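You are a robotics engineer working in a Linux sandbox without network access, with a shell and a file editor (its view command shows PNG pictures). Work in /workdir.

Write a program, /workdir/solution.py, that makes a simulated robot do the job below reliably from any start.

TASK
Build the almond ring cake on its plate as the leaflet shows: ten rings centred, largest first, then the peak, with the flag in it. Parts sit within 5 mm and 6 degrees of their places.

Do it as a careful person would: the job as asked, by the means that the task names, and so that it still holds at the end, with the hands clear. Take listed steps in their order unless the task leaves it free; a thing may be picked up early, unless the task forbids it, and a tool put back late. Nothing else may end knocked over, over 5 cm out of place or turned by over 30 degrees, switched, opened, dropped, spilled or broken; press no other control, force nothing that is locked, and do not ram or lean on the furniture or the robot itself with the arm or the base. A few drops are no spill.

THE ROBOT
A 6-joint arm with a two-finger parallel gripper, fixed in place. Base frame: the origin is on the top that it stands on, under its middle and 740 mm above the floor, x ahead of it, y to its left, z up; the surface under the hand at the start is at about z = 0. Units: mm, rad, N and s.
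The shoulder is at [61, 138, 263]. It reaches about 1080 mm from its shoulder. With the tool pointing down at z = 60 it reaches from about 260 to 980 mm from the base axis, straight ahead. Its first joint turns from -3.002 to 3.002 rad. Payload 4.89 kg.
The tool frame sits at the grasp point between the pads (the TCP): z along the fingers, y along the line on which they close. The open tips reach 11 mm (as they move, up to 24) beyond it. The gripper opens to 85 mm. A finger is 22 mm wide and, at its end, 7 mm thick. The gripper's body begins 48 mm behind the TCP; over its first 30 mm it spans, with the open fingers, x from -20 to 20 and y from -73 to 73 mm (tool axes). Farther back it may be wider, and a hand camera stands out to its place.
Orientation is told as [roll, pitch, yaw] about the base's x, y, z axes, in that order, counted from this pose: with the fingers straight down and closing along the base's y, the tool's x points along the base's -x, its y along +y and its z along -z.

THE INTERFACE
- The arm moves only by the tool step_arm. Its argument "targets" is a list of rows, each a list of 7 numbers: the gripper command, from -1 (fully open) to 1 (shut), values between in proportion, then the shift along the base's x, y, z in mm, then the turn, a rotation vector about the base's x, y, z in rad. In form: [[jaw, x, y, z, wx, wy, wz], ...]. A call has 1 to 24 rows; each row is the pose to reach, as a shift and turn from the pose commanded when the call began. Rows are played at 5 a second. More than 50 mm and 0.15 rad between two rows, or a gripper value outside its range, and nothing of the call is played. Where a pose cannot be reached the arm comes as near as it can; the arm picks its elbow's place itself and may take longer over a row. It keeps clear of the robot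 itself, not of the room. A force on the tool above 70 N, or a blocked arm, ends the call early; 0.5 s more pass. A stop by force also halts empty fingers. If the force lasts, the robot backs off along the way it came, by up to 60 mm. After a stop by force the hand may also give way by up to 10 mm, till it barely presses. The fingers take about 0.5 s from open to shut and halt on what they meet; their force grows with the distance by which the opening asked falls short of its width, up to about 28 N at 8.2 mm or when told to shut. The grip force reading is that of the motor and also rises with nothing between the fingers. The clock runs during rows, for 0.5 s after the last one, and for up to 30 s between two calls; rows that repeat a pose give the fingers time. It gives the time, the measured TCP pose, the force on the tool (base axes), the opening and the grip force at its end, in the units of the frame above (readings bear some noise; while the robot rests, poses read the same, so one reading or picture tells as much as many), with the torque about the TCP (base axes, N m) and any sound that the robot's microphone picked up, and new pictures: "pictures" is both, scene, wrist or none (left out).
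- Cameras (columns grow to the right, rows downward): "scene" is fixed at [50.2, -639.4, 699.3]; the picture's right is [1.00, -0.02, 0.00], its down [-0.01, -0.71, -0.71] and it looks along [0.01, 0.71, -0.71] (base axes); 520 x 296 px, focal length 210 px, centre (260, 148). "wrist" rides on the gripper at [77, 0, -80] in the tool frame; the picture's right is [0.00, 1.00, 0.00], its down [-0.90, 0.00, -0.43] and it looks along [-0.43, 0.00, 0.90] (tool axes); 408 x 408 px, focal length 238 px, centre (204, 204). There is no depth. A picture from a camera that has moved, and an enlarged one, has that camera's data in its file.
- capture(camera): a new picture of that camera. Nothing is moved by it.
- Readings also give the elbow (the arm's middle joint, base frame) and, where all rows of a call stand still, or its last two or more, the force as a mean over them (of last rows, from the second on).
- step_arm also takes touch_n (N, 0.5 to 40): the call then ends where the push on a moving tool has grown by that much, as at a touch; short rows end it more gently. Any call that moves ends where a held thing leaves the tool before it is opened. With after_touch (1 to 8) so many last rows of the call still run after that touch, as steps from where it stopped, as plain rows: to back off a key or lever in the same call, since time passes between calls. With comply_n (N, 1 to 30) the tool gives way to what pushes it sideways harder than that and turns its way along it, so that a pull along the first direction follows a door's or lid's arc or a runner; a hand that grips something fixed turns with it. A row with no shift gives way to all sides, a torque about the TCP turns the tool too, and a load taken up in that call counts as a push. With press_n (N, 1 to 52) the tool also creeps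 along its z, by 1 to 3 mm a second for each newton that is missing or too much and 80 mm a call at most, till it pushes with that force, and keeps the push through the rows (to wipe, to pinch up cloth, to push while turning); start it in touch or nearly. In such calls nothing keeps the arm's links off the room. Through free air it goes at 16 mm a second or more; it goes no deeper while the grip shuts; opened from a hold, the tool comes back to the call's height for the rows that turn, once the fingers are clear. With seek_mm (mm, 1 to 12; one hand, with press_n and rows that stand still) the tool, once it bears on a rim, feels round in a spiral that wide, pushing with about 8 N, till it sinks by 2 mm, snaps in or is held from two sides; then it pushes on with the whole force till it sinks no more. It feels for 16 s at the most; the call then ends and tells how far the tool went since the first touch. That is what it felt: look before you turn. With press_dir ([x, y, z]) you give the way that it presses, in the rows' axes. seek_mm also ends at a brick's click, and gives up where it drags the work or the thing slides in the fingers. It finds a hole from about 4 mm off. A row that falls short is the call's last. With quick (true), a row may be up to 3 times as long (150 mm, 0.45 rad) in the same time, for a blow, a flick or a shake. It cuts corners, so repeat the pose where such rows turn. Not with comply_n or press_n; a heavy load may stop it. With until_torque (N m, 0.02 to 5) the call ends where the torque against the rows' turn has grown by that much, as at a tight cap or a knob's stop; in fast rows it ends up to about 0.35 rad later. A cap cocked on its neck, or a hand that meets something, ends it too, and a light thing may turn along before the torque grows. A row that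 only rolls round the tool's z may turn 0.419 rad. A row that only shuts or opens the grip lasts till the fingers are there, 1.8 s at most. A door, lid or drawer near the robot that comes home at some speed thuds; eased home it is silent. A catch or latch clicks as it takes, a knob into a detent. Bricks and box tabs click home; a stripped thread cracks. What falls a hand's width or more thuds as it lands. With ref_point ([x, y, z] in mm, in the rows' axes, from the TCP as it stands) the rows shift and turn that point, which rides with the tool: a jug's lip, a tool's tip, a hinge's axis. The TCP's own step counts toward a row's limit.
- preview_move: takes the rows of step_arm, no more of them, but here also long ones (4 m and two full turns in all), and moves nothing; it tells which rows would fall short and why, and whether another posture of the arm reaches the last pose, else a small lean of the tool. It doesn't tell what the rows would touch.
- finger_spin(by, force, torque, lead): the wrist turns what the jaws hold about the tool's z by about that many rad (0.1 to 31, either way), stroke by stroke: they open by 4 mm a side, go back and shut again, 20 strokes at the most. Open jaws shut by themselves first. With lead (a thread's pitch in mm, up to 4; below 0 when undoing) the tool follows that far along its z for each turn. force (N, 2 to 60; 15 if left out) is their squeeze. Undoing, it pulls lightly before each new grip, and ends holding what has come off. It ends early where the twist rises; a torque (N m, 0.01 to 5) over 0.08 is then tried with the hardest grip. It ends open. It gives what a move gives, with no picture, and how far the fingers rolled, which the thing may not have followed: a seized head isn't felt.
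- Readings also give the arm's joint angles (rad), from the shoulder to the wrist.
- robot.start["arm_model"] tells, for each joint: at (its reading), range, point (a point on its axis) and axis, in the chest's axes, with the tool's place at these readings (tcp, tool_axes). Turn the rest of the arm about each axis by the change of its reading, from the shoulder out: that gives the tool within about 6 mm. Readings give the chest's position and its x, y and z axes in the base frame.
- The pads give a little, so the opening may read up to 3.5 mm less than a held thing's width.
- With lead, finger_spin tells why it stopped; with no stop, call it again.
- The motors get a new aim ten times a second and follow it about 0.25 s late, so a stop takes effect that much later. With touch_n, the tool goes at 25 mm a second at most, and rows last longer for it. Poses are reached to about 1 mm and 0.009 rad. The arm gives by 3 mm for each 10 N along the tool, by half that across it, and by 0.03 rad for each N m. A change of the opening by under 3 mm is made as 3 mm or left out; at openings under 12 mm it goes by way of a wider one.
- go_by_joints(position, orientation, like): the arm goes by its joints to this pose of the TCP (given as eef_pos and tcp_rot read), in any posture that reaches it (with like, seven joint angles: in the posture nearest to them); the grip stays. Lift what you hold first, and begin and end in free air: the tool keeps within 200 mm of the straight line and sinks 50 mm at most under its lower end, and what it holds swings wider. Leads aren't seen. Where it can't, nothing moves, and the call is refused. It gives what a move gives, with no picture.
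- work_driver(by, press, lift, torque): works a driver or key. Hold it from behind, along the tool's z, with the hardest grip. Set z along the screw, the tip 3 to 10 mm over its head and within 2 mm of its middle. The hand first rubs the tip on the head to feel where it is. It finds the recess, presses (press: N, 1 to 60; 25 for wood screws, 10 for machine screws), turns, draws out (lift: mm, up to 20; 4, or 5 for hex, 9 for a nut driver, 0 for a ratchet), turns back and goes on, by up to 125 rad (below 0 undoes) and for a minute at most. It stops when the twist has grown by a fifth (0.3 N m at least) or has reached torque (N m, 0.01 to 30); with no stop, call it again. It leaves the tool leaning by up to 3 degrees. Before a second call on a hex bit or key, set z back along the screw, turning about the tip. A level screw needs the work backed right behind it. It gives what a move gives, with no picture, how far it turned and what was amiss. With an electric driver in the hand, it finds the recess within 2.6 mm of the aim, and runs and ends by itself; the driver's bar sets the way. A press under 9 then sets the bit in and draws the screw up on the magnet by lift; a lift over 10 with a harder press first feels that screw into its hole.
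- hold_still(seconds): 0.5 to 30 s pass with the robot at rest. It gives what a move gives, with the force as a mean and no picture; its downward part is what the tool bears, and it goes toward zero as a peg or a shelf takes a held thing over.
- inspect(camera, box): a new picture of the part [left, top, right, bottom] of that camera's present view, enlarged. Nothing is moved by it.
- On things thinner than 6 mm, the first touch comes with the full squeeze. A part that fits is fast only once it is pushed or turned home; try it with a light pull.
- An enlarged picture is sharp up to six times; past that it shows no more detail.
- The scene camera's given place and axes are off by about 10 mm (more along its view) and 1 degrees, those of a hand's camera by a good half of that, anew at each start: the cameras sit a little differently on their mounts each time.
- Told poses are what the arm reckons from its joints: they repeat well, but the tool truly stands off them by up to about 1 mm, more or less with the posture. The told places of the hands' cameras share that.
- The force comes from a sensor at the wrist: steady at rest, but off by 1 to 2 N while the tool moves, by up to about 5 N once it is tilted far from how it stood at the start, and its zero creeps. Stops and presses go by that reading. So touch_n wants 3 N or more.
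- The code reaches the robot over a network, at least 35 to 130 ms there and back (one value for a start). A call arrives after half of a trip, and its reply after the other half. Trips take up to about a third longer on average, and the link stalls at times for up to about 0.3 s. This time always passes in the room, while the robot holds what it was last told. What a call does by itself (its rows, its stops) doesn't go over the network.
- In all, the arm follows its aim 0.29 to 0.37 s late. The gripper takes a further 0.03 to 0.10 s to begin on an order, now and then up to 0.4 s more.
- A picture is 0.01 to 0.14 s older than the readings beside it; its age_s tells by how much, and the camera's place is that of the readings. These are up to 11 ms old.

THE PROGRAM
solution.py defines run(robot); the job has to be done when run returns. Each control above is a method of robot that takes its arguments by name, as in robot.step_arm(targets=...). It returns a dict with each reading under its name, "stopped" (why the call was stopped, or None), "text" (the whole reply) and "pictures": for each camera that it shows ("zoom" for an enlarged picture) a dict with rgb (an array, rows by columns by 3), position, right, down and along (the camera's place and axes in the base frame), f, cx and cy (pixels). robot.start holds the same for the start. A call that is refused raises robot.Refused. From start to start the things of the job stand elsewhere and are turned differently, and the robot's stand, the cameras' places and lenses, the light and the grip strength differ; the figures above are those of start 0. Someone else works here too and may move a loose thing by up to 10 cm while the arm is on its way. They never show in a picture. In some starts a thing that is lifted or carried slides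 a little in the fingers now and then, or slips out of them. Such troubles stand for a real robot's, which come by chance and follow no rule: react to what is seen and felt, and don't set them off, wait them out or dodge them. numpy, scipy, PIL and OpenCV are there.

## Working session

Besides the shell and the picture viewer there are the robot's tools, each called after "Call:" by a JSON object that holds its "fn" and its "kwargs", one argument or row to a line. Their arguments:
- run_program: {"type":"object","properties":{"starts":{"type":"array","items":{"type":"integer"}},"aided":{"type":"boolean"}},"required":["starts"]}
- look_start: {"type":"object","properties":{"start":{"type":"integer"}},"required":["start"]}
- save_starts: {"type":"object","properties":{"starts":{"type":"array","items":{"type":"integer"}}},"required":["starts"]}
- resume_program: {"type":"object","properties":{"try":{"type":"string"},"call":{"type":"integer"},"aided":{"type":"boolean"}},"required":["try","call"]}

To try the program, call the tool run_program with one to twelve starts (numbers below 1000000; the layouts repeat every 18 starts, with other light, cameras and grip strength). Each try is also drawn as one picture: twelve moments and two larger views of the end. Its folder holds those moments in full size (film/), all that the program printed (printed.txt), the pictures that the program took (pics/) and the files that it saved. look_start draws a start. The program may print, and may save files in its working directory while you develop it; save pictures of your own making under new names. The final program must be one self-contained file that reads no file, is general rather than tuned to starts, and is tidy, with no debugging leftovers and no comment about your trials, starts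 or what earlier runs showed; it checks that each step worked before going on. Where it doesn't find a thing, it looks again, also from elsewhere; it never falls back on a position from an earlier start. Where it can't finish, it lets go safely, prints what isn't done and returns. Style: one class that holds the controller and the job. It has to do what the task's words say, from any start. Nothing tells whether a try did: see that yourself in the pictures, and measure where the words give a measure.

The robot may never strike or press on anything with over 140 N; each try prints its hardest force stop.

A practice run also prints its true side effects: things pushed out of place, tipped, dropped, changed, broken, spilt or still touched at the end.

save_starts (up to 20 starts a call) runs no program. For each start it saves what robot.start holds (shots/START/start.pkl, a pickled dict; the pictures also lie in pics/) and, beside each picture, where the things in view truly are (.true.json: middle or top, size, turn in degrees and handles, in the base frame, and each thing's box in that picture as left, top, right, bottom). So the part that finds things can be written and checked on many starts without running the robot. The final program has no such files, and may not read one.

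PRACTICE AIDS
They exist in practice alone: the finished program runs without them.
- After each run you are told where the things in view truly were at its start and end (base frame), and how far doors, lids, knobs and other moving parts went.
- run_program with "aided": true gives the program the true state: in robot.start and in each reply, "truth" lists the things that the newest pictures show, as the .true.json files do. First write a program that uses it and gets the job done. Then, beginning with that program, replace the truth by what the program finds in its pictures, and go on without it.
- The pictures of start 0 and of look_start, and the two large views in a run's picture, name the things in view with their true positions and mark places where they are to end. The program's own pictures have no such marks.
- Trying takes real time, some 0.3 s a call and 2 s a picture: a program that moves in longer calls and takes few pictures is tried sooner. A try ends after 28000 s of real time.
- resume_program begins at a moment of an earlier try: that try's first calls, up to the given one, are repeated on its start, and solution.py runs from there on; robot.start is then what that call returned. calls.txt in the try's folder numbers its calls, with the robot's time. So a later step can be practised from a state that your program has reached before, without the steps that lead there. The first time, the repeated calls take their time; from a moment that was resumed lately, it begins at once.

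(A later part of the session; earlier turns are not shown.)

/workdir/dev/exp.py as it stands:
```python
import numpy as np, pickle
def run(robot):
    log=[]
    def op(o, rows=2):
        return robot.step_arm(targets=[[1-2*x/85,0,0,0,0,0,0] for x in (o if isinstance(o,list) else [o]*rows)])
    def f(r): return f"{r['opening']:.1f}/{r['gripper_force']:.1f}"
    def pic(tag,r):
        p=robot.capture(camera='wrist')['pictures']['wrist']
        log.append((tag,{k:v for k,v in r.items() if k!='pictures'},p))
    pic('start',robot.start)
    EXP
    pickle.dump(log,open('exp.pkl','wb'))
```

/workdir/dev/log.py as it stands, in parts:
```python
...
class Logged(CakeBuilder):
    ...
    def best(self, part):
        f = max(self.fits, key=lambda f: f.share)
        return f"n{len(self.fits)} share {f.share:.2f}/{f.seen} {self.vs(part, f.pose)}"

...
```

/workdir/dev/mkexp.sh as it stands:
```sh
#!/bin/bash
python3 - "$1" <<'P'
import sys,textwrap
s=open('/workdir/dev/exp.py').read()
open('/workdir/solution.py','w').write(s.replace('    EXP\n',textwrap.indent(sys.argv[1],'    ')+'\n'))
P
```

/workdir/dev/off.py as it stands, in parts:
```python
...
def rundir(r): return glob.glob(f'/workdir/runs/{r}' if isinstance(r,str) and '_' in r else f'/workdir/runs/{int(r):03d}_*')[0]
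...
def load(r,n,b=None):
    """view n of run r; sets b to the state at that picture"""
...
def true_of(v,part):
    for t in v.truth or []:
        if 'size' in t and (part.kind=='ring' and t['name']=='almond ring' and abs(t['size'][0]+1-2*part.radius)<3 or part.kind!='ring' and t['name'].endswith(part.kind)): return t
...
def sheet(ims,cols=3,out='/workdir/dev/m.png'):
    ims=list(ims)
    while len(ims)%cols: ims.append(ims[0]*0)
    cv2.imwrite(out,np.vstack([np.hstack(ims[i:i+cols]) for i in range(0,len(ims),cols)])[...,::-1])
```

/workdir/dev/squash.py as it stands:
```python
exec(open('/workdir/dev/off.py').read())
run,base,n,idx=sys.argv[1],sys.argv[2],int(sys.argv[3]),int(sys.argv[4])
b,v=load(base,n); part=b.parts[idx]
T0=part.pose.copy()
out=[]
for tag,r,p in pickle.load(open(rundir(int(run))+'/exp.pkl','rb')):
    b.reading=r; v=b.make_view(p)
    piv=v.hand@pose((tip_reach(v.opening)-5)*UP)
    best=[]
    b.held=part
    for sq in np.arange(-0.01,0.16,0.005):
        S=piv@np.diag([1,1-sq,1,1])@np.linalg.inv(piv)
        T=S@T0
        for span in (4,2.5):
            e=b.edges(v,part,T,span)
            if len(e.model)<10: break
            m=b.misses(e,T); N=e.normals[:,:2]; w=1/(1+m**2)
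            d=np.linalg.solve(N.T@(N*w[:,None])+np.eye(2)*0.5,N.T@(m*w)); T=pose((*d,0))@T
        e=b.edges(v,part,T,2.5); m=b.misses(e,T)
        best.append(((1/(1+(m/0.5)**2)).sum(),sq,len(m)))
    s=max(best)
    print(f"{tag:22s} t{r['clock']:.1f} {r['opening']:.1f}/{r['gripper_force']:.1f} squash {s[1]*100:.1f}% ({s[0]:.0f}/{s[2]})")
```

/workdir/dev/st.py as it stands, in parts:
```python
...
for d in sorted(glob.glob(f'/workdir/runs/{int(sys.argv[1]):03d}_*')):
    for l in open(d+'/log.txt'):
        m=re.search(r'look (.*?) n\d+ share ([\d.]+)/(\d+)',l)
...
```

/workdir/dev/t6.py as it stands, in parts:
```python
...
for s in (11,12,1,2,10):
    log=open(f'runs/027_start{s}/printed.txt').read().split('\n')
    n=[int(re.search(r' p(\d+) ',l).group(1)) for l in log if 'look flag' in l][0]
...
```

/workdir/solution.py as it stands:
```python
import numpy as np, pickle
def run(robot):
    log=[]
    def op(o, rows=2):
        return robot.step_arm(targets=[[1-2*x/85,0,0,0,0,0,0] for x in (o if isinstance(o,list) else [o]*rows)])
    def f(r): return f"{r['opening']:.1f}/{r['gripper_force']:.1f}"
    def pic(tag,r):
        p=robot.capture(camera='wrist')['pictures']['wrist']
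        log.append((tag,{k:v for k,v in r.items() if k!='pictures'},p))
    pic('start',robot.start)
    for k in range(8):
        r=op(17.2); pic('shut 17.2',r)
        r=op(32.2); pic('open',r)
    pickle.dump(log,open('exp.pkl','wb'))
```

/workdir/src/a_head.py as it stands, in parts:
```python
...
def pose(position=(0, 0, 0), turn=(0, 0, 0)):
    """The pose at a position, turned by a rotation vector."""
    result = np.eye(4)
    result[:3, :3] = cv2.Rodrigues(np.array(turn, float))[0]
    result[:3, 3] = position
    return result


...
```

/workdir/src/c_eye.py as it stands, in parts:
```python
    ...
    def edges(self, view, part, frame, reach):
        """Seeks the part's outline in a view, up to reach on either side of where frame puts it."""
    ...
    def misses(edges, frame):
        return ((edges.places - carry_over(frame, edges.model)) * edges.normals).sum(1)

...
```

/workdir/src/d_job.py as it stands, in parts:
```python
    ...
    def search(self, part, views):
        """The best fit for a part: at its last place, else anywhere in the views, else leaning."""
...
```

Call:
{"fn": "resume_program", "kwargs": {
  "try": "035_start36",
  "call": 59
}}

```text
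start 36: the program ran to its end; ended at 159 s after 33 calls; force stops 0; side effects: none; picture: runs/037_start36/film.png
truly, at the start (base frame, mm): footed cake plate middle [650.0, -73.0, 15.0], turned 145.0 degrees; almond ring middle [408.0, -377.0, 16.0], turned -41.0 degrees; almond ring middle [942.0, 152.0, 16.0], turned 44.0 degrees; almond ring middle [240.0, -252.0, 16.0], turned 47.0 degrees; almond ring middle [555.0, -284.0, 16.0], turned -117.0 degrees; almond ring middle [822.0, 17.0, 16.0], turned 44.0 degrees; almond ring middle [811.0, 315.0, 16.0], turned 44.0 degrees; almond ring middle [774.0, 172.0, 16.0], turned 44.0 degrees; almond ring middle [398.0, -192.0, 16.0], turned -77.0 degrees; almond ring middle [329.0, -86.0, 16.0], turned -51.0 degrees; almond ring middle [725.0, 81.0, 16.0], turned 44.0 degrees; almond peak middle [841.0, 221.0, 21.0], turned -151.0 degrees; cake flag middle [677.0, 128.0, 12.0], turned -127.0 degrees; ring cake leaflet middle [414.0, 235.0, 133.0], turned 37.0 degrees; blue t-shirt middle [588.0, 622.0, 37.0], its own corners (two of the hem, then the upper outer ends) [[630.0, 643.0, 5.0], [595.0, 601.0, 5.0], [532.0, 539.0, 5.0], [584.0, 691.0, 5.0]], the middle of its top edge [566.0, 602.0, 61.0], 19% lying open; washing basin middle [590.0, 612.0, 43.0], turned 45.0 degrees
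truly, at the end (base frame, mm): almond ring middle [407.0, -377.0, 16.0], turned -42.0 degrees; almond ring middle [942.0, 152.0, 16.0], turned 44.0 degrees; almond ring middle [240.0, -252.0, 16.0], turned 47.0 degrees; almond ring middle [555.0, -284.0, 16.0], turned -117.0 degrees; almond ring middle [398.0, -192.0, 16.0], turned -77.0 degrees; almond ring middle [329.0, -86.0, 16.0], turned -51.0 degrees; left cooling board middle [414.0, -237.0, 4.0], turned 45.0 degrees
```

```bash
cd /workdir; python3 dev/squash.py 37 035_start36 22 0
```

```text
start                  t134.4 32.5/0.1 squash 0.0% (59/86)
shut 17.2              t136.4 17.7/0.9 squash 3.0% (52/70)
open                   t137.9 32.5/0.0 squash 2.5% (64/91)
shut 17.2              t139.4 17.7/0.4 squash 2.5% (49/68)
open                   t140.8 32.8/0.0 squash 2.0% (65/89)
shut 17.2              t142.2 17.7/0.7 squash 2.0% (47/66)
open                   t143.7 32.8/0.1 squash 2.0% (61/89)
shut 17.2              t145.1 17.7/3.0 squash 4.0% (50/69)
open                   t146.6 32.5/0.0 squash 1.5% (64/89)
shut 17.2              t148.0 17.7/0.8 squash 3.0% (48/68)
open                   t149.4 32.5/0.0 squash 2.0% (61/89)
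shut 17.2              t150.9 17.7/0.5 squash 2.0% (45/66)
open                   t152.4 32.8/0.1 squash 1.5% (62/89)
shut 17.2              t153.8 17.7/0.0 squash 2.0% (47/66)
open                   t155.3 32.8/0.0 squash 2.0% (63/89)
shut 17.2              t157.2 17.7/2.3 squash 3.5% (50/70)
open                   t158.6 32.5/0.1 squash 1.5% (63/89)
```

```bash
cd /workdir; dev/mkexp.sh "for a in (17.4,17.2,17.2,17.0,16.8,16.6,16.4,16.2,16.0):
    r=op(a+3.2) ; r=op(a); pic(f'shut {a}',r)
    r=op(24); pic('open',r)"
```

```text
(no output)
```

Call:
{"fn": "resume_program", "kwargs": {
  "try": "035_start36",
  "call": 59
}}

```text
start 36: the program ran to its end; ended at 170 s after 46 calls; force stops 0; side effects: none; picture: runs/038_start36/film.png
truly, at the start (base frame, mm): footed cake plate middle [650.0, -73.0, 15.0], turned 145.0 degrees; almond ring middle [408.0, -377.0, 16.0], turned -41.0 degrees; almond ring middle [942.0, 152.0, 16.0], turned 44.0 degrees; almond ring middle [240.0, -252.0, 16.0], turned 47.0 degrees; almond ring middle [555.0, -284.0, 16.0], turned -117.0 degrees; almond ring middle [822.0, 17.0, 16.0], turned 44.0 degrees; almond ring middle [811.0, 315.0, 16.0], turned 44.0 degrees; almond ring middle [774.0, 172.0, 16.0], turned 44.0 degrees; almond ring middle [398.0, -192.0, 16.0], turned -77.0 degrees; almond ring middle [329.0, -86.0, 16.0], turned -51.0 degrees; almond ring middle [725.0, 81.0, 16.0], turned 44.0 degrees; almond peak middle [841.0, 221.0, 21.0], turned -151.0 degrees; cake flag middle [677.0, 128.0, 12.0], turned -127.0 degrees; ring cake leaflet middle [414.0, 235.0, 133.0], turned 37.0 degrees; blue t-shirt middle [588.0, 622.0, 37.0], its own corners (two of the hem, then the upper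 outer ends) [[630.0, 643.0, 5.0], [595.0, 601.0, 5.0], [532.0, 539.0, 5.0], [584.0, 691.0, 5.0]], the middle of its top edge [566.0, 602.0, 61.0], 19% lying open; washing basin middle [590.0, 612.0, 43.0], turned 45.0 degrees
truly, at the end (base frame, mm): almond ring middle [407.0, -376.0, 16.0], turned -42.0 degrees; almond ring middle [942.0, 152.0, 16.0], turned 44.0 degrees; almond ring middle [240.0, -252.0, 16.0], turned 47.0 degrees; almond ring middle [555.0, -284.0, 16.0], turned -117.0 degrees; almond ring middle [398.0, -192.0, 16.0], turned -77.0 degrees; almond ring middle [329.0, -86.0, 16.0], turned -51.0 degrees; left cooling board middle [414.0, -237.0, 4.0], turned 45.0 degrees
```

```bash
cd /workdir; python3 dev/squash.py 38 035_start36 22 0;  dev/mkexp.sh "r=op(23)
for a in (17.4,17.2,17.0,16.8,16.6,16.4,16.2,16.0):
    r=op(list(np.linspace(22.5,a,20))+[a,a]); pic(f'ramp {a}',r)
    r=op(24); pic('open',r)"
```

```text
start                  t134.4 32.5/0.1 squash 0.0% (59/86)
shut 17.4              t137.0 18.0/2.9 squash 0.0% (45/64)
open                   t138.4 24.1/0.2 squash -1.0% (51/74)
shut 17.2              t140.8 18.0/4.4 squash 0.0% (48/64)
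open                   t142.2 24.1/0.2 squash -1.0% (50/74)
shut 17.2              t144.6 18.0/4.2 squash 0.5% (47/64)
open                   t146.0 24.1/0.1 squash -0.5% (50/75)
shut 17.0              t148.4 18.0/4.4 squash 1.0% (46/65)
open                   t149.8 24.1/0.1 squash -1.0% (48/72)
shut 16.8              t152.2 18.0/4.3 squash 1.0% (50/66)
open                   t153.6 24.1/0.0 squash -1.0% (50/73)
shut 16.6              t155.9 17.7/16.7 squash 3.5% (50/69)
open                   t157.4 24.1/0.0 squash -1.0% (46/70)
shut 16.4              t159.9 17.7/7.6 squash 2.0% (49/66)
open                   t161.4 23.5/0.1 squash -1.0% (46/69)
shut 16.2              t163.9 17.7/9.5 squash 3.0% (46/68)
open                   t165.4 24.4/0.1 squash -1.0% (53/79)
shut 16.0              t168.0 17.7/9.1 squash 2.5% (50/68)
open                   t169.4 24.4/0.0 squash -1.0% (55/80)
```

Call:
{"fn": "resume_program", "kwargs": {
  "try": "035_start36",
  "call": 59
}}

```text
start 36: the program ran to its end; ended at 190 s after 34 calls; force stops 0; side effects: none; picture: runs/039_start36/film.png
truly, at the start (base frame, mm): footed cake plate middle [650.0, -73.0, 15.0], turned 145.0 degrees; almond ring middle [408.0, -377.0, 16.0], turned -41.0 degrees; almond ring middle [942.0, 152.0, 16.0], turned 44.0 degrees; almond ring middle [240.0, -252.0, 16.0], turned 47.0 degrees; almond ring middle [555.0, -284.0, 16.0], turned -117.0 degrees; almond ring middle [822.0, 17.0, 16.0], turned 44.0 degrees; almond ring middle [811.0, 315.0, 16.0], turned 44.0 degrees; almond ring middle [774.0, 172.0, 16.0], turned 44.0 degrees; almond ring middle [398.0, -192.0, 16.0], turned -77.0 degrees; almond ring middle [329.0, -86.0, 16.0], turned -51.0 degrees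; almond ring middle [725.0, 81.0, 16.0], turned 44.0 degrees; almond peak middle [841.0, 221.0, 21.0], turned -151.0 degrees; cake flag middle [677.0, 128.0, 12.0], turned -127.0 degrees; ring cake leaflet middle [414.0, 235.0, 133.0], turned 37.0 degrees; blue t-shirt middle [588.0, 622.0, 37.0], its own corners (two of the hem, then the upper outer ends) [[630.0, 643.0, 5.0], [595.0, 601.0, 5.0], [532.0, 539.0, 5.0], [584.0, 691.0, 5.0]], the middle of its top edge [566.0, 602.0, 61.0], 19% lying open; washing basin middle [590.0, 612.0, 43.0], turned 45.0 degrees
truly, at the end (base frame, mm): almond ring middle [407.0, -376.0, 16.0], turned -42.0 degrees; almond ring middle [942.0, 152.0, 16.0], turned 44.0 degrees; almond ring middle [240.0, -252.0, 16.0], turned 47.0 degrees; almond ring middle [555.0, -284.0, 16.0], turned -117.0 degrees; almond ring middle [398.0, -192.0, 16.0], turned -77.0 degrees; almond ring middle [329.0, -86.0, 16.0], turned -51.0 degrees; left cooling board middle [414.0, -237.0, 4.0], turned 45.0 degrees
```

```bash
cd /workdir; python3 dev/squash.py 39 035_start36 22 0
```

```text
start                  t134.4 32.5/0.1 squash 0.0% (59/86)
ramp 17.4              t141.0 18.0/2.3 squash 0.0% (46/64)
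open                   t142.4 24.1/0.0 squash -1.0% (51/74)
ramp 17.2              t147.7 18.3/1.2 squash -1.0% (46/63)
open                   t149.1 24.4/0.0 squash -1.0% (52/76)
ramp 17.0              t154.8 17.7/1.2 squash 3.5% (48/69)
open                   t156.2 24.4/0.0 squash 2.0% (59/82)
ramp 16.8              t161.4 18.3/0.1 squash 2.0% (47/66)
open                   t163.3 24.4/0.0 squash 2.0% (56/81)
ramp 16.6              t168.5 18.3/0.1 squash 2.0% (47/66)
open                   t170.0 24.4/0.0 squash 1.5% (61/81)
ramp 16.4              t175.2 18.0/0.1 squash 1.5% (50/66)
open                   t176.7 24.1/0.1 squash 2.0% (60/81)
ramp 16.2              t181.9 18.0/0.1 squash 2.0% (48/66)
open                   t183.4 24.1/0.0 squash 2.0% (57/80)
ramp 16.0              t188.7 17.1/7.4 squash 6.0% (49/70)
open                   t190.1 24.1/0.1 squash 1.5% (57/81)
```

```bash
cd /workdir; sed -i 's/np.arange(-0.01,0.16,0.005)/np.arange(-0.05,0.14,0.0025)/' dev/squash.py; python3 dev/squash.py 38 035_start36 22 0; cat > dev/t2.py <<'E'
exec(open('/workdir/dev/off.py').read())
L=pickle.load(open(rundir(38)+'/exp.pkl','rb'))
M=pickle.load(open(rundir(37)+'/exp.pkl','rb'))
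ims=[cv2.resize(x[2]['rgb'],None,fx=1.5,fy=1.5) for x in (L[0],L[3],L[11],L[18],M[1],M[2])]
sheet(ims,3)
E
python3 dev/t2.py
```

```text
start                  t134.4 32.5/0.1 squash -2.0% (60/86)
shut 17.4              t137.0 18.0/2.9 squash 0.0% (45/64)
open                   t138.4 24.1/0.2 squash -2.0% (53/72)
shut 17.2              t140.8 18.0/4.4 squash 0.3% (48/64)
open                   t142.2 24.1/0.2 squash -2.0% (53/72)
shut 17.2              t144.6 18.0/4.2 squash 0.5% (47/64)
open                   t146.0 24.1/0.1 squash -2.2% (54/75)
shut 17.0              t148.4 18.0/4.4 squash 1.0% (46/65)
open                   t149.8 24.1/0.1 squash -2.5% (49/72)
shut 16.8              t152.2 18.0/4.3 squash 1.0% (50/66)
open                   t153.6 24.1/0.0 squash -2.5% (53/73)
shut 16.6              t155.9 17.7/16.7 squash 3.5% (50/69)
open                   t157.4 24.1/0.0 squash -2.7% (48/70)
shut 16.4              t159.9 17.7/7.6 squash 2.0% (49/66)
open                   t161.4 23.5/0.1 squash -1.7% (47/70)
shut 16.2              t163.9 17.7/9.5 squash 3.0% (46/68)
open                   t165.4 24.4/0.1 squash -1.7% (56/77)
shut 16.0              t168.0 17.7/9.1 squash 2.5% (50/68)
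open                   t169.4 24.4/0.0 squash -2.0% (56/78)
```

View /workdir/dev/m.png

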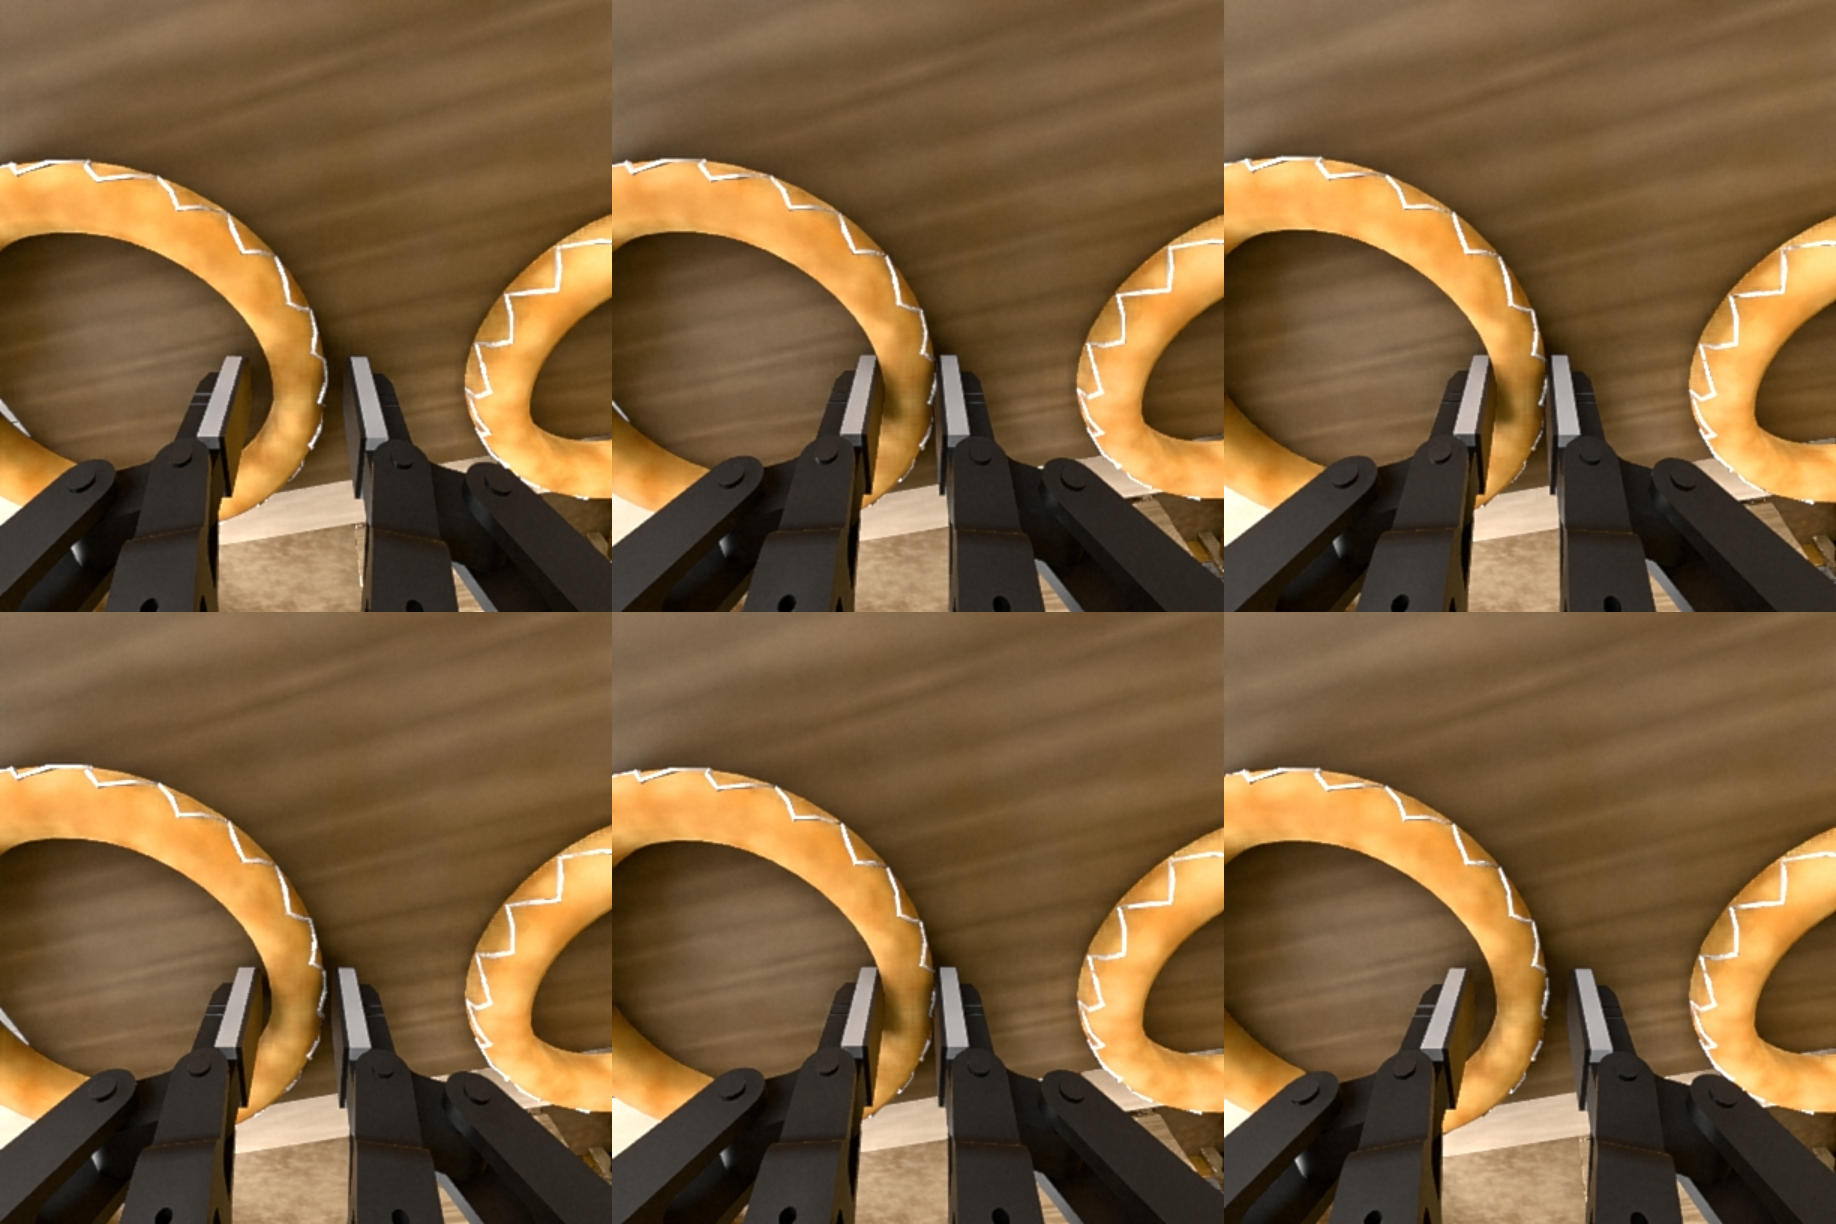

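```bash
cd /workdir; dev/mkexp.sh "r=op(20.4)
for step in (3.2,4.2,5.5,7):
    out=[]
    for k in range(25):
        r0=op(17.1+step) ; r=op(17.1); out.append(f'{r[\"gripper_force\"]:.1f}' + ('*' if r['clock']-r0['clock']>1.45 else ''))
    print(step,' '.join(out))
    r=op(24); pic(f'open {step}',r)"
```

```text
(no output)
```

Call:
{"fn": "resume_program", "kwargs": {
  "try": "035_start36",
  "call": 59
}}

```text
start 36: the program ran to its end; ended at 388 s after 210 calls; force stops 0; side effects: none; picture: runs/040_start36/film.png
truly, at the start (base frame, mm): footed cake plate middle [650.0, -73.0, 15.0], turned 145.0 degrees; almond ring middle [408.0, -377.0, 16.0], turned -41.0 degrees; almond ring middle [942.0, 152.0, 16.0], turned 44.0 degrees; almond ring middle [240.0, -252.0, 16.0], turned 47.0 degrees; almond ring middle [555.0, -284.0, 16.0], turned -117.0 degrees; almond ring middle [822.0, 17.0, 16.0], turned 44.0 degrees; almond ring middle [811.0, 315.0, 16.0], turned 44.0 degrees; almond ring middle [774.0, 172.0, 16.0], turned 44.0 degrees; almond ring middle [398.0, -192.0, 16.0], turned -77.0 degrees; almond ring middle [329.0, -86.0, 16.0], turned -51.0 degrees; almond ring middle [725.0, 81.0, 16.0], turned 44.0 degrees; almond peak middle [841.0, 221.0, 21.0], turned -151.0 degrees; cake flag middle [677.0, 128.0, 12.0], turned -127.0 degrees; ring cake leaflet middle [414.0, 235.0, 133.0], turned 37.0 degrees; blue t-shirt middle [588.0, 622.0, 37.0], its own corners (two of the hem, then the upper outer ends) [[630.0, 643.0, 5.0], [595.0, 601.0, 5.0], [532.0, 539.0, 5.0], [584.0, 691.0, 5.0]], the middle of its top edge [566.0, 602.0, 61.0], 19% lying open; washing basin middle [590.0, 612.0, 43.0], turned 45.0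 degrees
truly, at the end (base frame, mm): almond ring middle [407.0, -377.0, 16.0], turned -42.0 degrees; almond ring middle [942.0, 152.0, 16.0], turned 44.0 degrees; almond ring middle [240.0, -252.0, 16.0], turned 47.0 degrees; almond ring middle [555.0, -284.0, 16.0], turned -117.0 degrees; almond ring middle [398.0, -192.0, 16.0], turned -77.0 degrees; almond ring middle [329.0, -86.0, 16.0], turned -51.0 degrees; left cooling board middle [414.0, -237.0, 4.0], turned 45.0 degrees
3.2 2.4* 1.2 0.6 2.6 0.5 3.3 1.1* 0.4 2.7 1.2 3.1 1.1 0.4 2.8 1.1 0.4 2.8 1.2 0.9 2.1 0.8 0.4 2.5 1.0 0.2
4.2 2.9 0.7* 0.5 2.8 0.8 0.9 2.0 1.3 0.5 2.8 1.1 0.6 3.2 1.0 0.5* 2.9 0.4 0.4 2.8 1.5 0.4 2.8 1.1 0.4 2.5
5.5 0.7 0.4 2.3 1.4 0.5 2.9 1.3 0.1 2.6 0.6 0.6 2.9 0.4 0.1 2.3 1.1 1.1 2.9 1.5 0.1 2.4 0.9 1.4 3.0 1.0
7 0.5 3.0 1.0 0.6 2.4 0.8 0.6 2.8 1.2 0.7 2.8 1.2 0.3 2.7 1.1 0.0 2.8 0.4 0.4 2.6 1.0 0.3* 3.1 1.6 0.8
```

```bash
cd /workdir; python3 dev/squash.py 40 035_start36 22 0
```

```text
start                  t134.4 32.5/0.1 squash -2.0% (60/86)
open 3.2               t195.1 23.5/0.0 squash 1.5% (59/79)
open 4.2               t256.6 24.4/0.1 squash 2.0% (58/82)
open 5.5               t321.3 23.5/0.0 squash 2.0% (58/78)
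open 7                 t387.6 23.5/0.1 squash 2.0% (60/79)
```

```bash
cd /workdir; dev/mkexp.sh "for step in (3.3,4.2,5.5):
    out=[]
    for k in range(15):
        r0=op(17.1+step) ; r=op(17.1); out.append(f'{r[\"gripper_force\"]:.1f}' + ('*' if r['clock']-r0['clock']>1.45 else ''))
        if k<4: pic(f'shut {step}',r)
    print(step,' '.join(out))
    r=op(27); pic(f'open {step}',r)"
```

```text
(no output)
```

Call:
{"fn": "resume_program", "kwargs": {
  "try": "035_start36",
  "call": 59
}}

```text
start 36: the program ran to its end; ended at 251 s after 109 calls; force stops 0; side effects: none; picture: runs/041_start36/film.png
truly, at the start (base frame, mm): footed cake plate middle [650.0, -73.0, 15.0], turned 145.0 degrees; almond ring middle [408.0, -377.0, 16.0], turned -41.0 degrees; almond ring middle [942.0, 152.0, 16.0], turned 44.0 degrees; almond ring middle [240.0, -252.0, 16.0], turned 47.0 degrees; almond ring middle [555.0, -284.0, 16.0], turned -117.0 degrees; almond ring middle [822.0, 17.0, 16.0], turned 44.0 degrees; almond ring middle [811.0, 315.0, 16.0], turned 44.0 degrees; almond ring middle [774.0, 172.0, 16.0], turned 44.0 degrees; almond ring middle [398.0, -192.0, 16.0], turned -77.0 degrees; almond ring middle [329.0, -86.0, 16.0], turned -51.0 degrees; almond ring middle [725.0, 81.0, 16.0], turned 44.0 degrees; almond peak middle [841.0, 221.0, 21.0], turned -151.0 degrees; cake flag middle [677.0, 128.0, 12.0], turned -127.0 degrees; ring cake leaflet middle [414.0, 235.0, 133.0], turned 37.0 degrees; blue t-shirt middle [588.0, 622.0, 37.0], its own corners (two of the hem, then the upper outer ends) [[630.0, 643.0, 5.0], [595.0, 601.0, 5.0], [532.0, 539.0, 5.0], [584.0, 691.0, 5.0]], the middle of its top edge [566.0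, 602.0, 61.0], 19% lying open; washing basin middle [590.0, 612.0, 43.0], turned 45.0 degrees
truly, at the end (base frame, mm): almond ring middle [407.0, -376.0, 16.0], turned -42.0 degrees; almond ring middle [942.0, 152.0, 16.0], turned 44.0 degrees; almond ring middle [240.0, -252.0, 16.0], turned 47.0 degrees; almond ring middle [555.0, -284.0, 16.0], turned -117.0 degrees; almond ring middle [398.0, -192.0, 16.0], turned -77.0 degrees; almond ring middle [329.0, -86.0, 16.0], turned -51.0 degrees; left cooling board middle [414.0, -237.0, 4.0], turned 45.0 degrees
3.3 2.5* 0.9 0.2 2.6 1.3 3.2 0.8* 0.8 2.5 1.4 3.3 0.8 0.7 2.9 1.2
4.2 0.1 3.0 0.9* 1.0 2.6 1.0 0.4 2.7 1.4 0.6 3.1 1.0* 0.5* 2.6 1.1
5.5 0.5 2.5 1.2 0.8 2.8 1.0 0.6 2.9 0.9 0.2 2.7 1.0 0.3 2.6 1.3
```

```bash
cd /workdir; python3 dev/squash.py 41 035_start36 22 0
```

```text
start                  t134.4 32.5/0.1 squash -2.0% (60/86)
shut 3.3               t137.8 17.7/2.5 squash 4.3% (50/70)
shut 3.3               t140.1 17.7/0.9 squash 2.8% (49/68)
shut 3.3               t142.5 17.7/0.2 squash 1.8% (47/66)
shut 3.3               t144.8 17.7/2.6 squash 3.8% (49/69)
open 3.3               t171.3 27.5/0.1 squash 2.0% (62/87)
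shut 4.2               t174.2 17.7/0.1 squash 2.3% (52/68)
shut 4.2               t176.6 17.7/3.0 squash 3.3% (52/70)
shut 4.2               t179.3 17.7/0.9 squash 2.8% (50/69)
shut 4.2               t181.9 17.7/1.0 squash 2.3% (47/67)
open 4.2               t210.1 27.5/0.1 squash 2.0% (63/88)
shut 5.5               t212.7 17.7/0.5 squash 2.3% (47/67)
shut 5.5               t215.4 17.7/2.5 squash 3.8% (50/70)
shut 5.5               t218.2 17.7/1.2 squash 2.8% (48/69)
shut 5.5               t220.9 17.7/0.8 squash 2.0% (47/67)
open 5.5               t250.5 27.5/0.0 squash 2.0% (61/87)
```

```bash
cd /workdir; cat > dev/oval.py <<'E'
exec(open('/workdir/dev/off.py').read())
import re
def oval(b,vs,part,T):
    R=part.radius; best=None
    for s0,a0 in [(0,0)]+[(0.06,a) for a in np.radians(range(0,180,30))]:
        u=np.array([np.cos(a0),np.sin(a0)]); M=np.eye(2)-s0*np.outer(u,u); c=T[:3,3].copy()
        for span in (6,4,2.5,2):
            F=np.eye(4); F[:2,:2]=M; F[:3,3]=c
            A=np.diag([.01,.01,1,10,10,10.]); y=np.zeros(6); sc=0
            for v in vs:
                e=b.edges(v,part,F,span); m=b.misses(e,F); N=e.normals; X=e.model
                J=np.column_stack([N,N[:,0]*X[:,0],N[:,1]*X[:,1],N[:,0]*X[:,1]+N[:,1]*X[:,0]])
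                w=1/(1+(m/(0.25*span))**2); A+=J.T@(J*w[:,None]); y+=J.T@(m*w); sc+=(abs(m)<1).sum()
            d=np.linalg.solve(A,y); c+=d[:3]; M=M+np.array([[d[3],d[5]],[d[5],d[4]]])
        if best is None or sc>best[0]: best=(sc,np.linalg.eigvalsh(M))
        if s0==0 and sc>0.8*sum(b.edges(v,part,F,2).seen for v in vs): break
    return best[1]
for d in sorted(glob.glob(f'/workdir/runs/{int(sys.argv[1]):03d}_start{sys.argv[2] if len(sys.argv)>2 else "*"}')):
    r=os.path.basename(d); sq={}; print('==',r)
    for l in open(d+'/log.txt' if os.path.exists(d+'/log.txt') else d+'/printed.txt'):
        m=re.search(r'grip (.*) cost',l)
        if m: cur=m[1]
        m=re.search(r'squeeze (.*)',l)
        if m: sq.setdefault(cur,[]).append(m[1])
        m=re.search(r' p(\d+) c\d+\] look (\d+ mm ring|peak) .*share ([\d.]+).*seat-off \[',l)
        if m and m[2] in sq:
            n=int(m[1]); b=None; vs=[]
            for k in (n-2,n-1,n):
                b,v=load(r,k,b); vs.append(v)
            part=next(p for p in b.parts if p.name==m[2]); t=true_of(v,part)
            T=pose(np.array(t['centre'])-(0,0,8 if part.kind=='ring' else 12.5)) if t else part.pose
            ev=oval(b,vs,part,T)
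            print(f"{m[2][:3]} sh{m[3]} dent {100*(ev[1]-ev[0]):4.1f}% ",' | '.join(sq[m[2]]))
E
(python3 dev/oval.py 35 > /tmp/o35.txt &  python3 dev/oval.py 34 > /tmp/o34.txt; wait); cat /tmp/o35.txt | cut -c1-150
```

```text
== 035_start17
140 sh0.93 dent  0.6%  w18.2 asked 17.2 18.7 [4.8]
130 sh0.93 dent  0.2%  w18.3 asked 16.7 18.7 [2.9, 4.6]
120 sh0.92 dent  0.2%  w18.4 asked 16.9 18.4 [2.9, 4.9]
110 sh0.97 dent  0.3%  w18.6 asked 16.4 18.0 [1.5, 4.0, 5.5]
100 sh0.97 dent  0.2%  w18.9 asked 16.4 18.4 [1.2, 4.3, 4.3, 5.2]
90  sh0.96 dent  0.5%  w19.3 asked 17.3 19.3 [2.2, 4.3, 4.9]
80  sh0.96 dent  0.5%  w19.8 asked 17.8 19.6 [2.5, 4.1, 4.7]
70  sh0.94 dent  0.8%  w70.0 asked 64.6 67.1 [2.6, 2.4, 3.5, 4.3, 4.5]
60  sh0.95 dent  2.1%  w60.0 asked 57.4 59.2 [4.5]
50  sh0.91 dent  4.7%  w50.0 asked 46.0 48.1 [2.4, 4.0, 6.1]
pea sh0.97 dent  5.2%  w38.0 asked 34.1 36.4 [3.0, 4.0, 4.8]
== 035_start33
140 sh0.91 dent  0.7%  w18.2 asked 15.2 16.8 [0.0, 3.3, 4.4, 6.6]
130 sh0.89 dent  0.1%  w18.3 asked 17.0 18.4 [4.2, 4.7]
120 sh0.85 dent  0.4%  w18.4 asked 16.6 18.9 [3.2, 4.2, 5.0]
110 sh0.98 dent  0.4%  w18.6 asked 16.5 18.4 [3.4, 2.5, 5.0]
100 sh0.93 dent  0.4%  w18.9 asked 16.3 18.4 [0.3, 3.5, 5.2]
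90  sh0.90 dent  0.2%  w19.3 asked 17.5 19.1 [1.9, 4.9]
80  sh0.90 dent  0.4%  w19.8 asked 18.0 19.6 [3.0, 4.3, 6.5]
70  sh0.92 dent  1.6%  w70.0 asked 67.4 69.2 [5.2]
60  sh0.91 dent  2.6%  w60.0 asked 57.4 59.1 [4.8]
50  sh0.89 dent  6.4%  w50.0 asked 46.4 48.3 [3.5, 4.4, 5.0]
pea sh0.97 dent  9.5%  w38.0 asked 34.9 36.8 [4.0, 5.1]
== 035_start36
== 035_start37
140 sh0.93 dent  0.8%  w18.2 asked 17.2 18.5 [5.6] | w18.2 asked 17.2 18.5 [5.9]
130 sh0.95 dent  0.2%  w18.3 asked 17.3 18.5 [6.8]
120 sh0.90 dent  0.3%  w18.4 asked 17.4 18.5 [4.9]
110 sh0.67 dent  6.7%  w18.6 asked 16.0 17.2 [0.1, 4.4, 8.9, 1.5, 4.6]
== 035_start38
== 035_start4
140 sh0.91 dent  0.8%  w18.2 asked 17.2 18.4 [4.5]
130 sh0.91 dent  0.3%  w18.3 asked 16.9 18.1 [3.8, 6.6]
120 sh0.92 dent  0.4%  w18.4 asked 16.5 17.6 [0.9, 6.7]
110 sh0.94 dent  0.2%  w18.6 asked 16.8 18.4 [3.5, 7.1, 3.4, 7.1, 3.6, 7.4]
100 sh0.98 dent  0.3%  w18.9 asked 16.9 18.4 [3.0, 3.4, 5.9]
90  sh0.83 dent  1.6%  w19.3 asked 16.9 18.4 [1.1, 3.1, 7.2, 4.2, 7.9, 4.1, 5.6]
80  sh0.98 dent  0.8%  w19.8 asked 17.9 19.7 [3.9, 3.3, 6.6]
70  sh0.93 dent  1.4%  w70.0 asked 66.1 67.5 [2.7, 4.2, 5.7]
60  sh0.93 dent  1.4%  w60.0 asked 56.9 58.9 [3.8, 4.9]
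50  sh0.96 dent  6.7%  w50.0 asked 44.0 45.1 [1.9, 0.0, 3.2, 5.0]
pea sh0.96 dent  7.7%  w38.0 asked 33.1 34.0 [0.1, 3.0, 5.5]
== 035_start41
140 sh0.90 dent  0.9%  w18.2 asked 17.2 18.7 [4.6]
130 sh0.92 dent  0.1%  w18.3 asked 16.8 18.3 [3.4, 5.5]
120 sh0.89 dent  0.3%  w18.4 asked 17.1 18.7 [4.0, 5.3]
110 sh0.96 dent  0.3%  w18.6 asked 16.9 18.7 [4.3, 3.6, 5.2]
100 sh0.95 dent  0.3%  w18.9 asked 17.0 18.7 [3.3, 3.6, 5.3]
90  sh0.97 dent  0.6%  w19.3 asked 17.4 18.7 [1.6, 5.2]
80  sh0.97 dent  0.5%  w19.8 asked 17.7 19.1 [3.2, 2.7, 5.4]
70  sh0.96 dent  0.2%  w70.0 asked 65.4 67.1 [1.6, 2.6, 4.6]
60  sh0.96 dent  0.9%  w60.0 asked 56.5 58.9 [3.9, 4.4, 5.4]
50  sh0.96 dent  3.4%  w50.0 asked 44.5 46.4 [1.6, 1.6, 3.7, 5.1]
pea sh0.98 dent  4.1%  w38.0 asked 34.3 36.7 [4.0, 3.4, 5.1]
== 035_start48
140 sh0.87 dent  1.1%  w18.2 asked 17.1 18.4 [4.0, 7.1, 5.5]
130 sh0.94 dent  0.2%  w18.3 asked 17.3 18.4 [4.7]
120 sh0.95 dent  0.3%  w18.4 asked 16.3 18.0 [2.6, 3.4, 6.7]
110 sh0.92 dent  0.2%  w18.6 asked 16.7 18.4 [4.2, 4.1, 4.2, 6.5] | w18.6 asked 17.6 18.7 [4.9]
100 sh0.98 dent  0.4%  w18.9 asked 17.9 18.7 [4.6]
90  sh0.97 dent  0.6%  w19.3 asked 17.2 18.7 [2.3, 3.7, 6.4]
80  sh0.97 dent  0.2%  w19.8 asked 17.6 19.7 [2.7, 4.3, 4.0, 6.6]
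70  sh0.95 dent  0.5%  w70.0 asked 66.6 68.0 [2.7, 4.9]
60  sh0.93 dent  0.4%  w60.0 asked 55.8 57.1 [3.0, 2.9, 4.5]
50  sh0.97 dent  6.9%  w50.0 asked 42.5 43.9 [1.2, 3.2, 0.1, 3.3, 3.3, 5.7]
pea sh0.90 dent  1.3%  w38.0 asked 35.4 36.7 [5.1]
== 035_start53
140 sh0.66 dent  2.3%  w18.2 asked 16.9 18.2 [9.3, 1.0, 4.8]
130 sh0.81 dent  2.3%  w18.3 asked 16.9 18.5 [9.0, 0.8, 5.8]
120 sh0.91 dent  0.5%  w18.4 asked 17.4 18.5 [5.7]
110 sh0.90 dent  0.6%  w18.6 asked 17.6 18.5 [4.7]
100 sh0.59 dent 10.9%  w18.9 asked 15.2 15.8 [3.9, 0.0, 4.1, 29.2, 0.1, 0.0, 0.1, 0.1, 0.9, 2.9]
100 sh0.56 dent  6.7%  w18.9 asked 15.2 15.8 [3.9, 0.0, 4.1, 29.2, 0.1, 0.0, 0.1, 0.1, 0.9, 2.9]
100 sh0.55 dent  7.8%  w18.9 asked 15.2 15.8 [3.9, 0.0, 4.1, 29.2, 0.1, 0.0, 0.1, 0.1, 0.9, 2.9]
100 sh0.60 dent 10.8%  w18.9 asked 15.2 15.8 [3.9, 0.0, 4.1, 29.2, 0.1, 0.0, 0.1, 0.1, 0.9, 2.9]
100 sh0.57 dent 11.1%  w18.9 asked 15.2 15.8 [3.9, 0.0, 4.1, 29.2, 0.1, 0.0, 0.1, 0.1, 0.9, 2.9]
== 035_start7
140 sh0.80 dent  1.0%  w18.2 asked 17.2 18.9 [6.0]
130 sh0.88 dent  0.4%  w18.3 asked 14.9 17.1 [1.4, 1.6, 4.0, 4.1, 6.1]
120 sh0.85 dent  0.5%  w18.4 asked 16.1 18.0 [2.2, 4.0, 4.4, 5.7]
110 sh0.89 dent  0.5%  w18.6 asked 16.5 18.3 [2.4, 3.6, 5.7]
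100 sh0.90 dent  0.4%  w18.9 asked 17.5 19.2 [3.7, 4.5]
90  sh0.82 dent  0.4%  w19.3 asked 17.0 19.2 [2.0, 4.4, 4.4, 4.6]
80  sh0.74 dent  0.5%  w19.8 asked 17.7 20.1 [2.4, 3.6, 6.2] | w19.8 asked 17.6 20.1 [2.5, 4.4, 4.3, 5.8]
80  sh0.67 dent  0.8%  w19.8 asked 17.7 20.1 [2.4, 3.6, 6.2] | w19.8 asked 17.6 20.1 [2.5, 4.4, 4.3, 5.8] | w19.8 asked 10.5 10.8 [1.6, 4.4, 3.9, 0.0,
```

```bash
cd /workdir; grep -v "^70\|^60\|^50\|^pea" /tmp/o34.txt | cut -c1-110; grep -h "^70\|^60\|^50\|^pea" /tmp/o34.txt | sort | cut -c1-110
```

```text
== 034_start15
140 sh0.89 dent  0.8%  w18.2 asked 15.5 16.8 [3.1, 5.7]
130 sh0.92 dent  0.3%  w18.3 asked 17.3 18.5 [7.2, 7.5, 4.5]
120 sh0.91 dent  0.1%  w18.4 asked 16.5 18.5 [5.9]
110 sh0.95 dent  0.3%  w18.6 asked 16.7 18.0 [4.7]
100 sh0.95 dent  0.4%  w18.9 asked 17.4 18.7 [7.1, 5.1]
90  sh0.97 dent  0.4%  w19.3 asked 17.4 18.7 [4.6]
80  sh0.72 dent  1.4%  w19.8 asked 17.5 18.7 [8.0, 2.3, 5.9]
== 034_start16
140 sh0.88 dent  0.6%  w18.2 asked 16.5 17.9 [8.6, 4.1, 8.3, 2.8, 6.1]
130 sh0.92 dent  0.4%  w18.3 asked 16.4 17.7 [5.3]
120 sh0.64 dent  4.8%  w18.4 asked 15.7 17.2 [9.0, 0.5, 8.7, 1.6, 5.3]
110 sh0.83 dent  0.1%  w18.6 asked 16.7 18.5 [5.7]
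100 sh0.94 dent  0.3%  w18.9 asked 17.7 18.7 [8.3, 3.5, 7.8, 4.7]
90  sh0.98 dent  0.4%  w19.3 asked 17.4 19.2 [6.1]
80  sh0.95 dent  0.8%  w19.8 asked 17.9 19.5 [4.8]
== 034_start17
== 034_start31
140 sh0.91 dent  0.7%  w18.2 asked 16.3 18.0 [6.9]
130 sh0.94 dent  0.1%  w18.3 asked 16.9 18.9 [9.2, 4.1, 7.7, 3.8, 6.6]
120 sh0.90 dent  0.3%  w18.4 asked 17.2 18.4 [7.8, 5.0]
110 sh0.94 dent  0.2%  w18.6 asked 17.2 18.9 [7.2, 6.2]
100 sh0.98 dent  0.4%  w18.9 asked 16.8 18.4 [3.9, 7.4, 3.9, 7.1, 6.8]
90  sh0.97 dent  0.3%  w19.3 asked 17.4 18.9 [6.8]
80  sh0.95 dent  0.2%  w19.8 asked 17.9 19.6 [6.6]
== 034_start4
140 sh0.90 dent  0.6%  w18.2 asked 17.7 18.4 [10.4, 4.6]
130 sh0.91 dent  0.1%  w18.3 asked 15.9 17.6 [4.0, 7.9, 4.2, 7.1, 4.0, 5.8]
120 sh0.90 dent  0.2%  w18.4 asked 16.5 18.1 [7.3, 4.1, 7.0]
110 sh0.97 dent  0.3%  w18.6 asked 16.7 18.4 [7.0]
100 sh0.97 dent  0.4%  w18.9 asked 17.0 18.4 [7.0]
90  sh0.97 dent  0.6%  w19.3 asked 17.4 18.9 [4.6]
80  sh0.95 dent  0.8%  w19.8 asked 17.9 19.7 [6.3]
== 034_start5
140 sh0.83 dent  0.5%  w18.2 asked 16.3 18.7 [5.9]
130 sh0.91 dent  0.3%  w18.3 asked 15.9 18.3 [4.2, 6.1]
120 sh0.90 dent  0.3%  w18.4 asked 16.1 18.7 [4.4, 6.7]
110 sh0.96 dent  0.2%  w18.6 asked 16.3 18.7 [4.3, 5.8]
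100 sh0.97 dent  0.5%  w18.9 asked 16.5 18.3 [4.0, 4.5]
90  sh0.94 dent  0.7%  w19.3 asked 16.3 18.7 [3.8, 4.1, 5.9]
80  sh0.79 dent  1.0%  w19.8 asked 17.2 19.5 [3.3, 6.5]
== 034_start6
140 sh0.86 dent  0.9%  w18.2 asked 16.3 18.4 [6.3]
130 sh0.92 dent  0.0%  w18.3 asked 16.6 18.8 [8.7, 3.5, 5.6] | w18.3 asked 16.6 18.4 [8.0, 4.1, 6.9]
120 sh0.94 dent  0.5%  w18.4 asked 16.5 18.4 [6.4]
110 sh0.95 dent  0.6%  w18.6 asked 16.7 18.4 [6.4]
100 sh0.97 dent  0.5%  w18.9 asked 17.0 18.4 [6.4]
90  sh0.96 dent  0.4%  w19.3 asked 17.2 18.8 [3.5, 7.4, 5.9] | w19.3 asked 17.4 18.8 [4.6]
80  sh0.93 dent  0.6%  w19.8 asked 17.9 19.6 [5.0]
== 034_start7
== 034_start8
140 sh0.91 dent  0.6%  w18.2 asked 16.3 18.4 [6.8]
130 sh0.94 dent  0.2%  w18.3 asked 15.7 17.6 [3.4, 5.1]
120 sh0.91 dent  0.4%  w18.4 asked 16.5 18.7 [5.0]
110 sh0.94 dent  0.4%  w18.6 asked 15.9 18.0 [2.9, 4.7] | w18.6 asked 16.0 18.0 [3.2, 5.2]
100 sh0.98 dent  0.5%  w18.9 asked 17.0 18.7 [4.6]
90  sh0.97 dent  0.2%  w19.3 asked 17.4 18.7 [4.8]
80  sh0.96 dent  0.5%  w19.8 asked 17.9 19.6 [6.9]
== 034_start9
140 sh0.93 dent  0.7%  w18.2 asked 16.3 17.2 [5.0] | w18.2 asked 16.5 18.0 [10.2, 2.8, 4.4, 9.4, 2.6, 6.5]
130 sh0.87 dent  0.9%  w18.3 asked 17.9 18.8 [12.8, 0.1, 9.6, 3.9, 8.9, 3.1] | w18.3 asked 16.9 18.0 [10.6, 2.
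120 sh0.67 dent  4.4%  w18.4 asked 16.3 17.6 [9.8, 0.0, 5.2]
110 sh0.85 dent  0.7%  w18.6 asked 16.7 18.0 [4.9]
100 sh0.97 dent  0.4%  w18.9 asked 17.0 18.4 [6.1]
90  sh0.79 dent  2.4%  w19.3 asked 16.9 18.4 [7.9, 2.2, 4.7]
80  sh0.95 dent  0.3%  w19.8 asked 18.2 19.6 [7.1, 8.5, 2.5, 6.2]
50  sh0.66 dent  8.0%  w50.0 asked 46.6 48.8 [5.5]
50  sh0.87 dent  6.5%  w50.0 asked 46.0 48.0 [3.7, 5.5]
50  sh0.91 dent  3.2%  w50.0 asked 46.6 47.3 [6.0]
50  sh0.92 dent  5.0%  w50.0 asked 46.6 48.0 [4.7]
50  sh0.93 dent  4.2%  w50.0 asked 46.6 48.0 [6.3]
50  sh0.95 dent  4.4%  w50.0 asked 44.6 46.8 [2.3, 3.9, 4.3, 7.0]
50  sh0.96 dent  4.6%  w50.0 asked 46.0 47.6 [3.9, 6.1]
50  sh0.96 dent  4.7%  w50.0 asked 45.4 46.4 [4.0, 3.5, 5.4]
60  sh0.77 dent  4.2%  w60.0 asked 56.6 58.9 [5.8]
60  sh0.82 dent  6.5%  w60.0 asked 53.1 54.3 [0.6, 0.1, 4.2, 6.8]
60  sh0.90 dent  1.8%  w60.0 asked 56.6 58.8 [5.9]
60  sh0.93 dent  0.9%  w60.0 asked 56.6 58.3 [5.7]
60  sh0.93 dent  1.2%  w60.0 asked 57.1 58.8 [7.4, 5.8]
60  sh0.94 dent  1.9%  w60.0 asked 56.6 58.3 [5.1]
60  sh0.95 dent  2.9%  w60.0 asked 55.8 57.1 [4.3, 4.4, 5.5]
60  sh0.95 dent  2.9%  w60.0 asked 56.6 58.3 [6.5]
70  sh0.83 dent  0.6%  w70.0 asked 66.6 69.0 [4.5]
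70  sh0.85 dent  2.6%  w70.0 asked 66.6 69.0 [4.5] | w70.0 asked 63.9 66.3 [2.2, 3.3, 4.3, 4.3, 4.9]
70  sh0.86 dent  4.9%  w70.0 asked 65.1 65.5 [0.9, 4.2, 7.1, 4.8]
70  sh0.90 dent  3.8%  w70.0 asked 63.7 64.8 [4.4, 0.1, 2.4, 4.5]
70  sh0.92 dent  0.9%  w70.0 asked 66.6 67.5 [4.9]
70  sh0.95 dent  1.6%  w70.0 asked 66.1 68.4 [4.2, 4.7]
70  sh0.96 dent  1.1%  w70.0 asked 66.6 68.0 [5.4]
70  sh0.96 dent  1.4%  w70.0 asked 66.6 67.6 [5.3]
70  sh0.97 dent  1.3%  w70.0 asked 66.6 68.4 [6.3]
pea sh0.79 dent 11.3%  w38.0 asked 34.6 36.7 [5.6]
pea sh0.81 dent 12.1%  w38.0 asked 34.6 36.4 [5.6]
pea sh0.83 dent  5.0%  w38.0 asked 34.6 36.4 [5.3]
pea sh0.85 dent  3.1%  w38.0 asked 34.6 36.0 [6.2] | w38.0 asked 32.1 33.6 [0.5, 4.2, 4.1, 5.9]
pea sh0.85 dent  7.5%  w38.0 asked 34.6 36.5 [6.1]
pea sh0.87 dent  6.8%  w38.0 asked 34.6 35.1 [6.5]
pea sh0.92 dent  5.2%  w38.0 asked 33.6 34.8 [4.1, 4.1, 6.0]
pea sh0.93 dent  7.9%  w38.0 asked 34.6 36.7 [5.1]
```

```bash
cd /workdir; dev/mkexp.sh "r=op(20.4)
for a in (17.1,16.0,15.0):
    t=r['clock']
    r=robot.step_arm(targets=[[1-2*a/85,0,0,0.6 if a!=16 else -0.6,0,0,0]])
    out=[f'{r[\"clock\"]-t:.2f} '+f(r)]
    for k in range(12):
        r=robot.capture(camera='scene'); out.append(f'{r[\"clock\"]-t:.2f} '+f(r))
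    print(a,' | '.join(out))
    r=op(24); pic(f'open {a}',r)"
```

```text
(no output)
```

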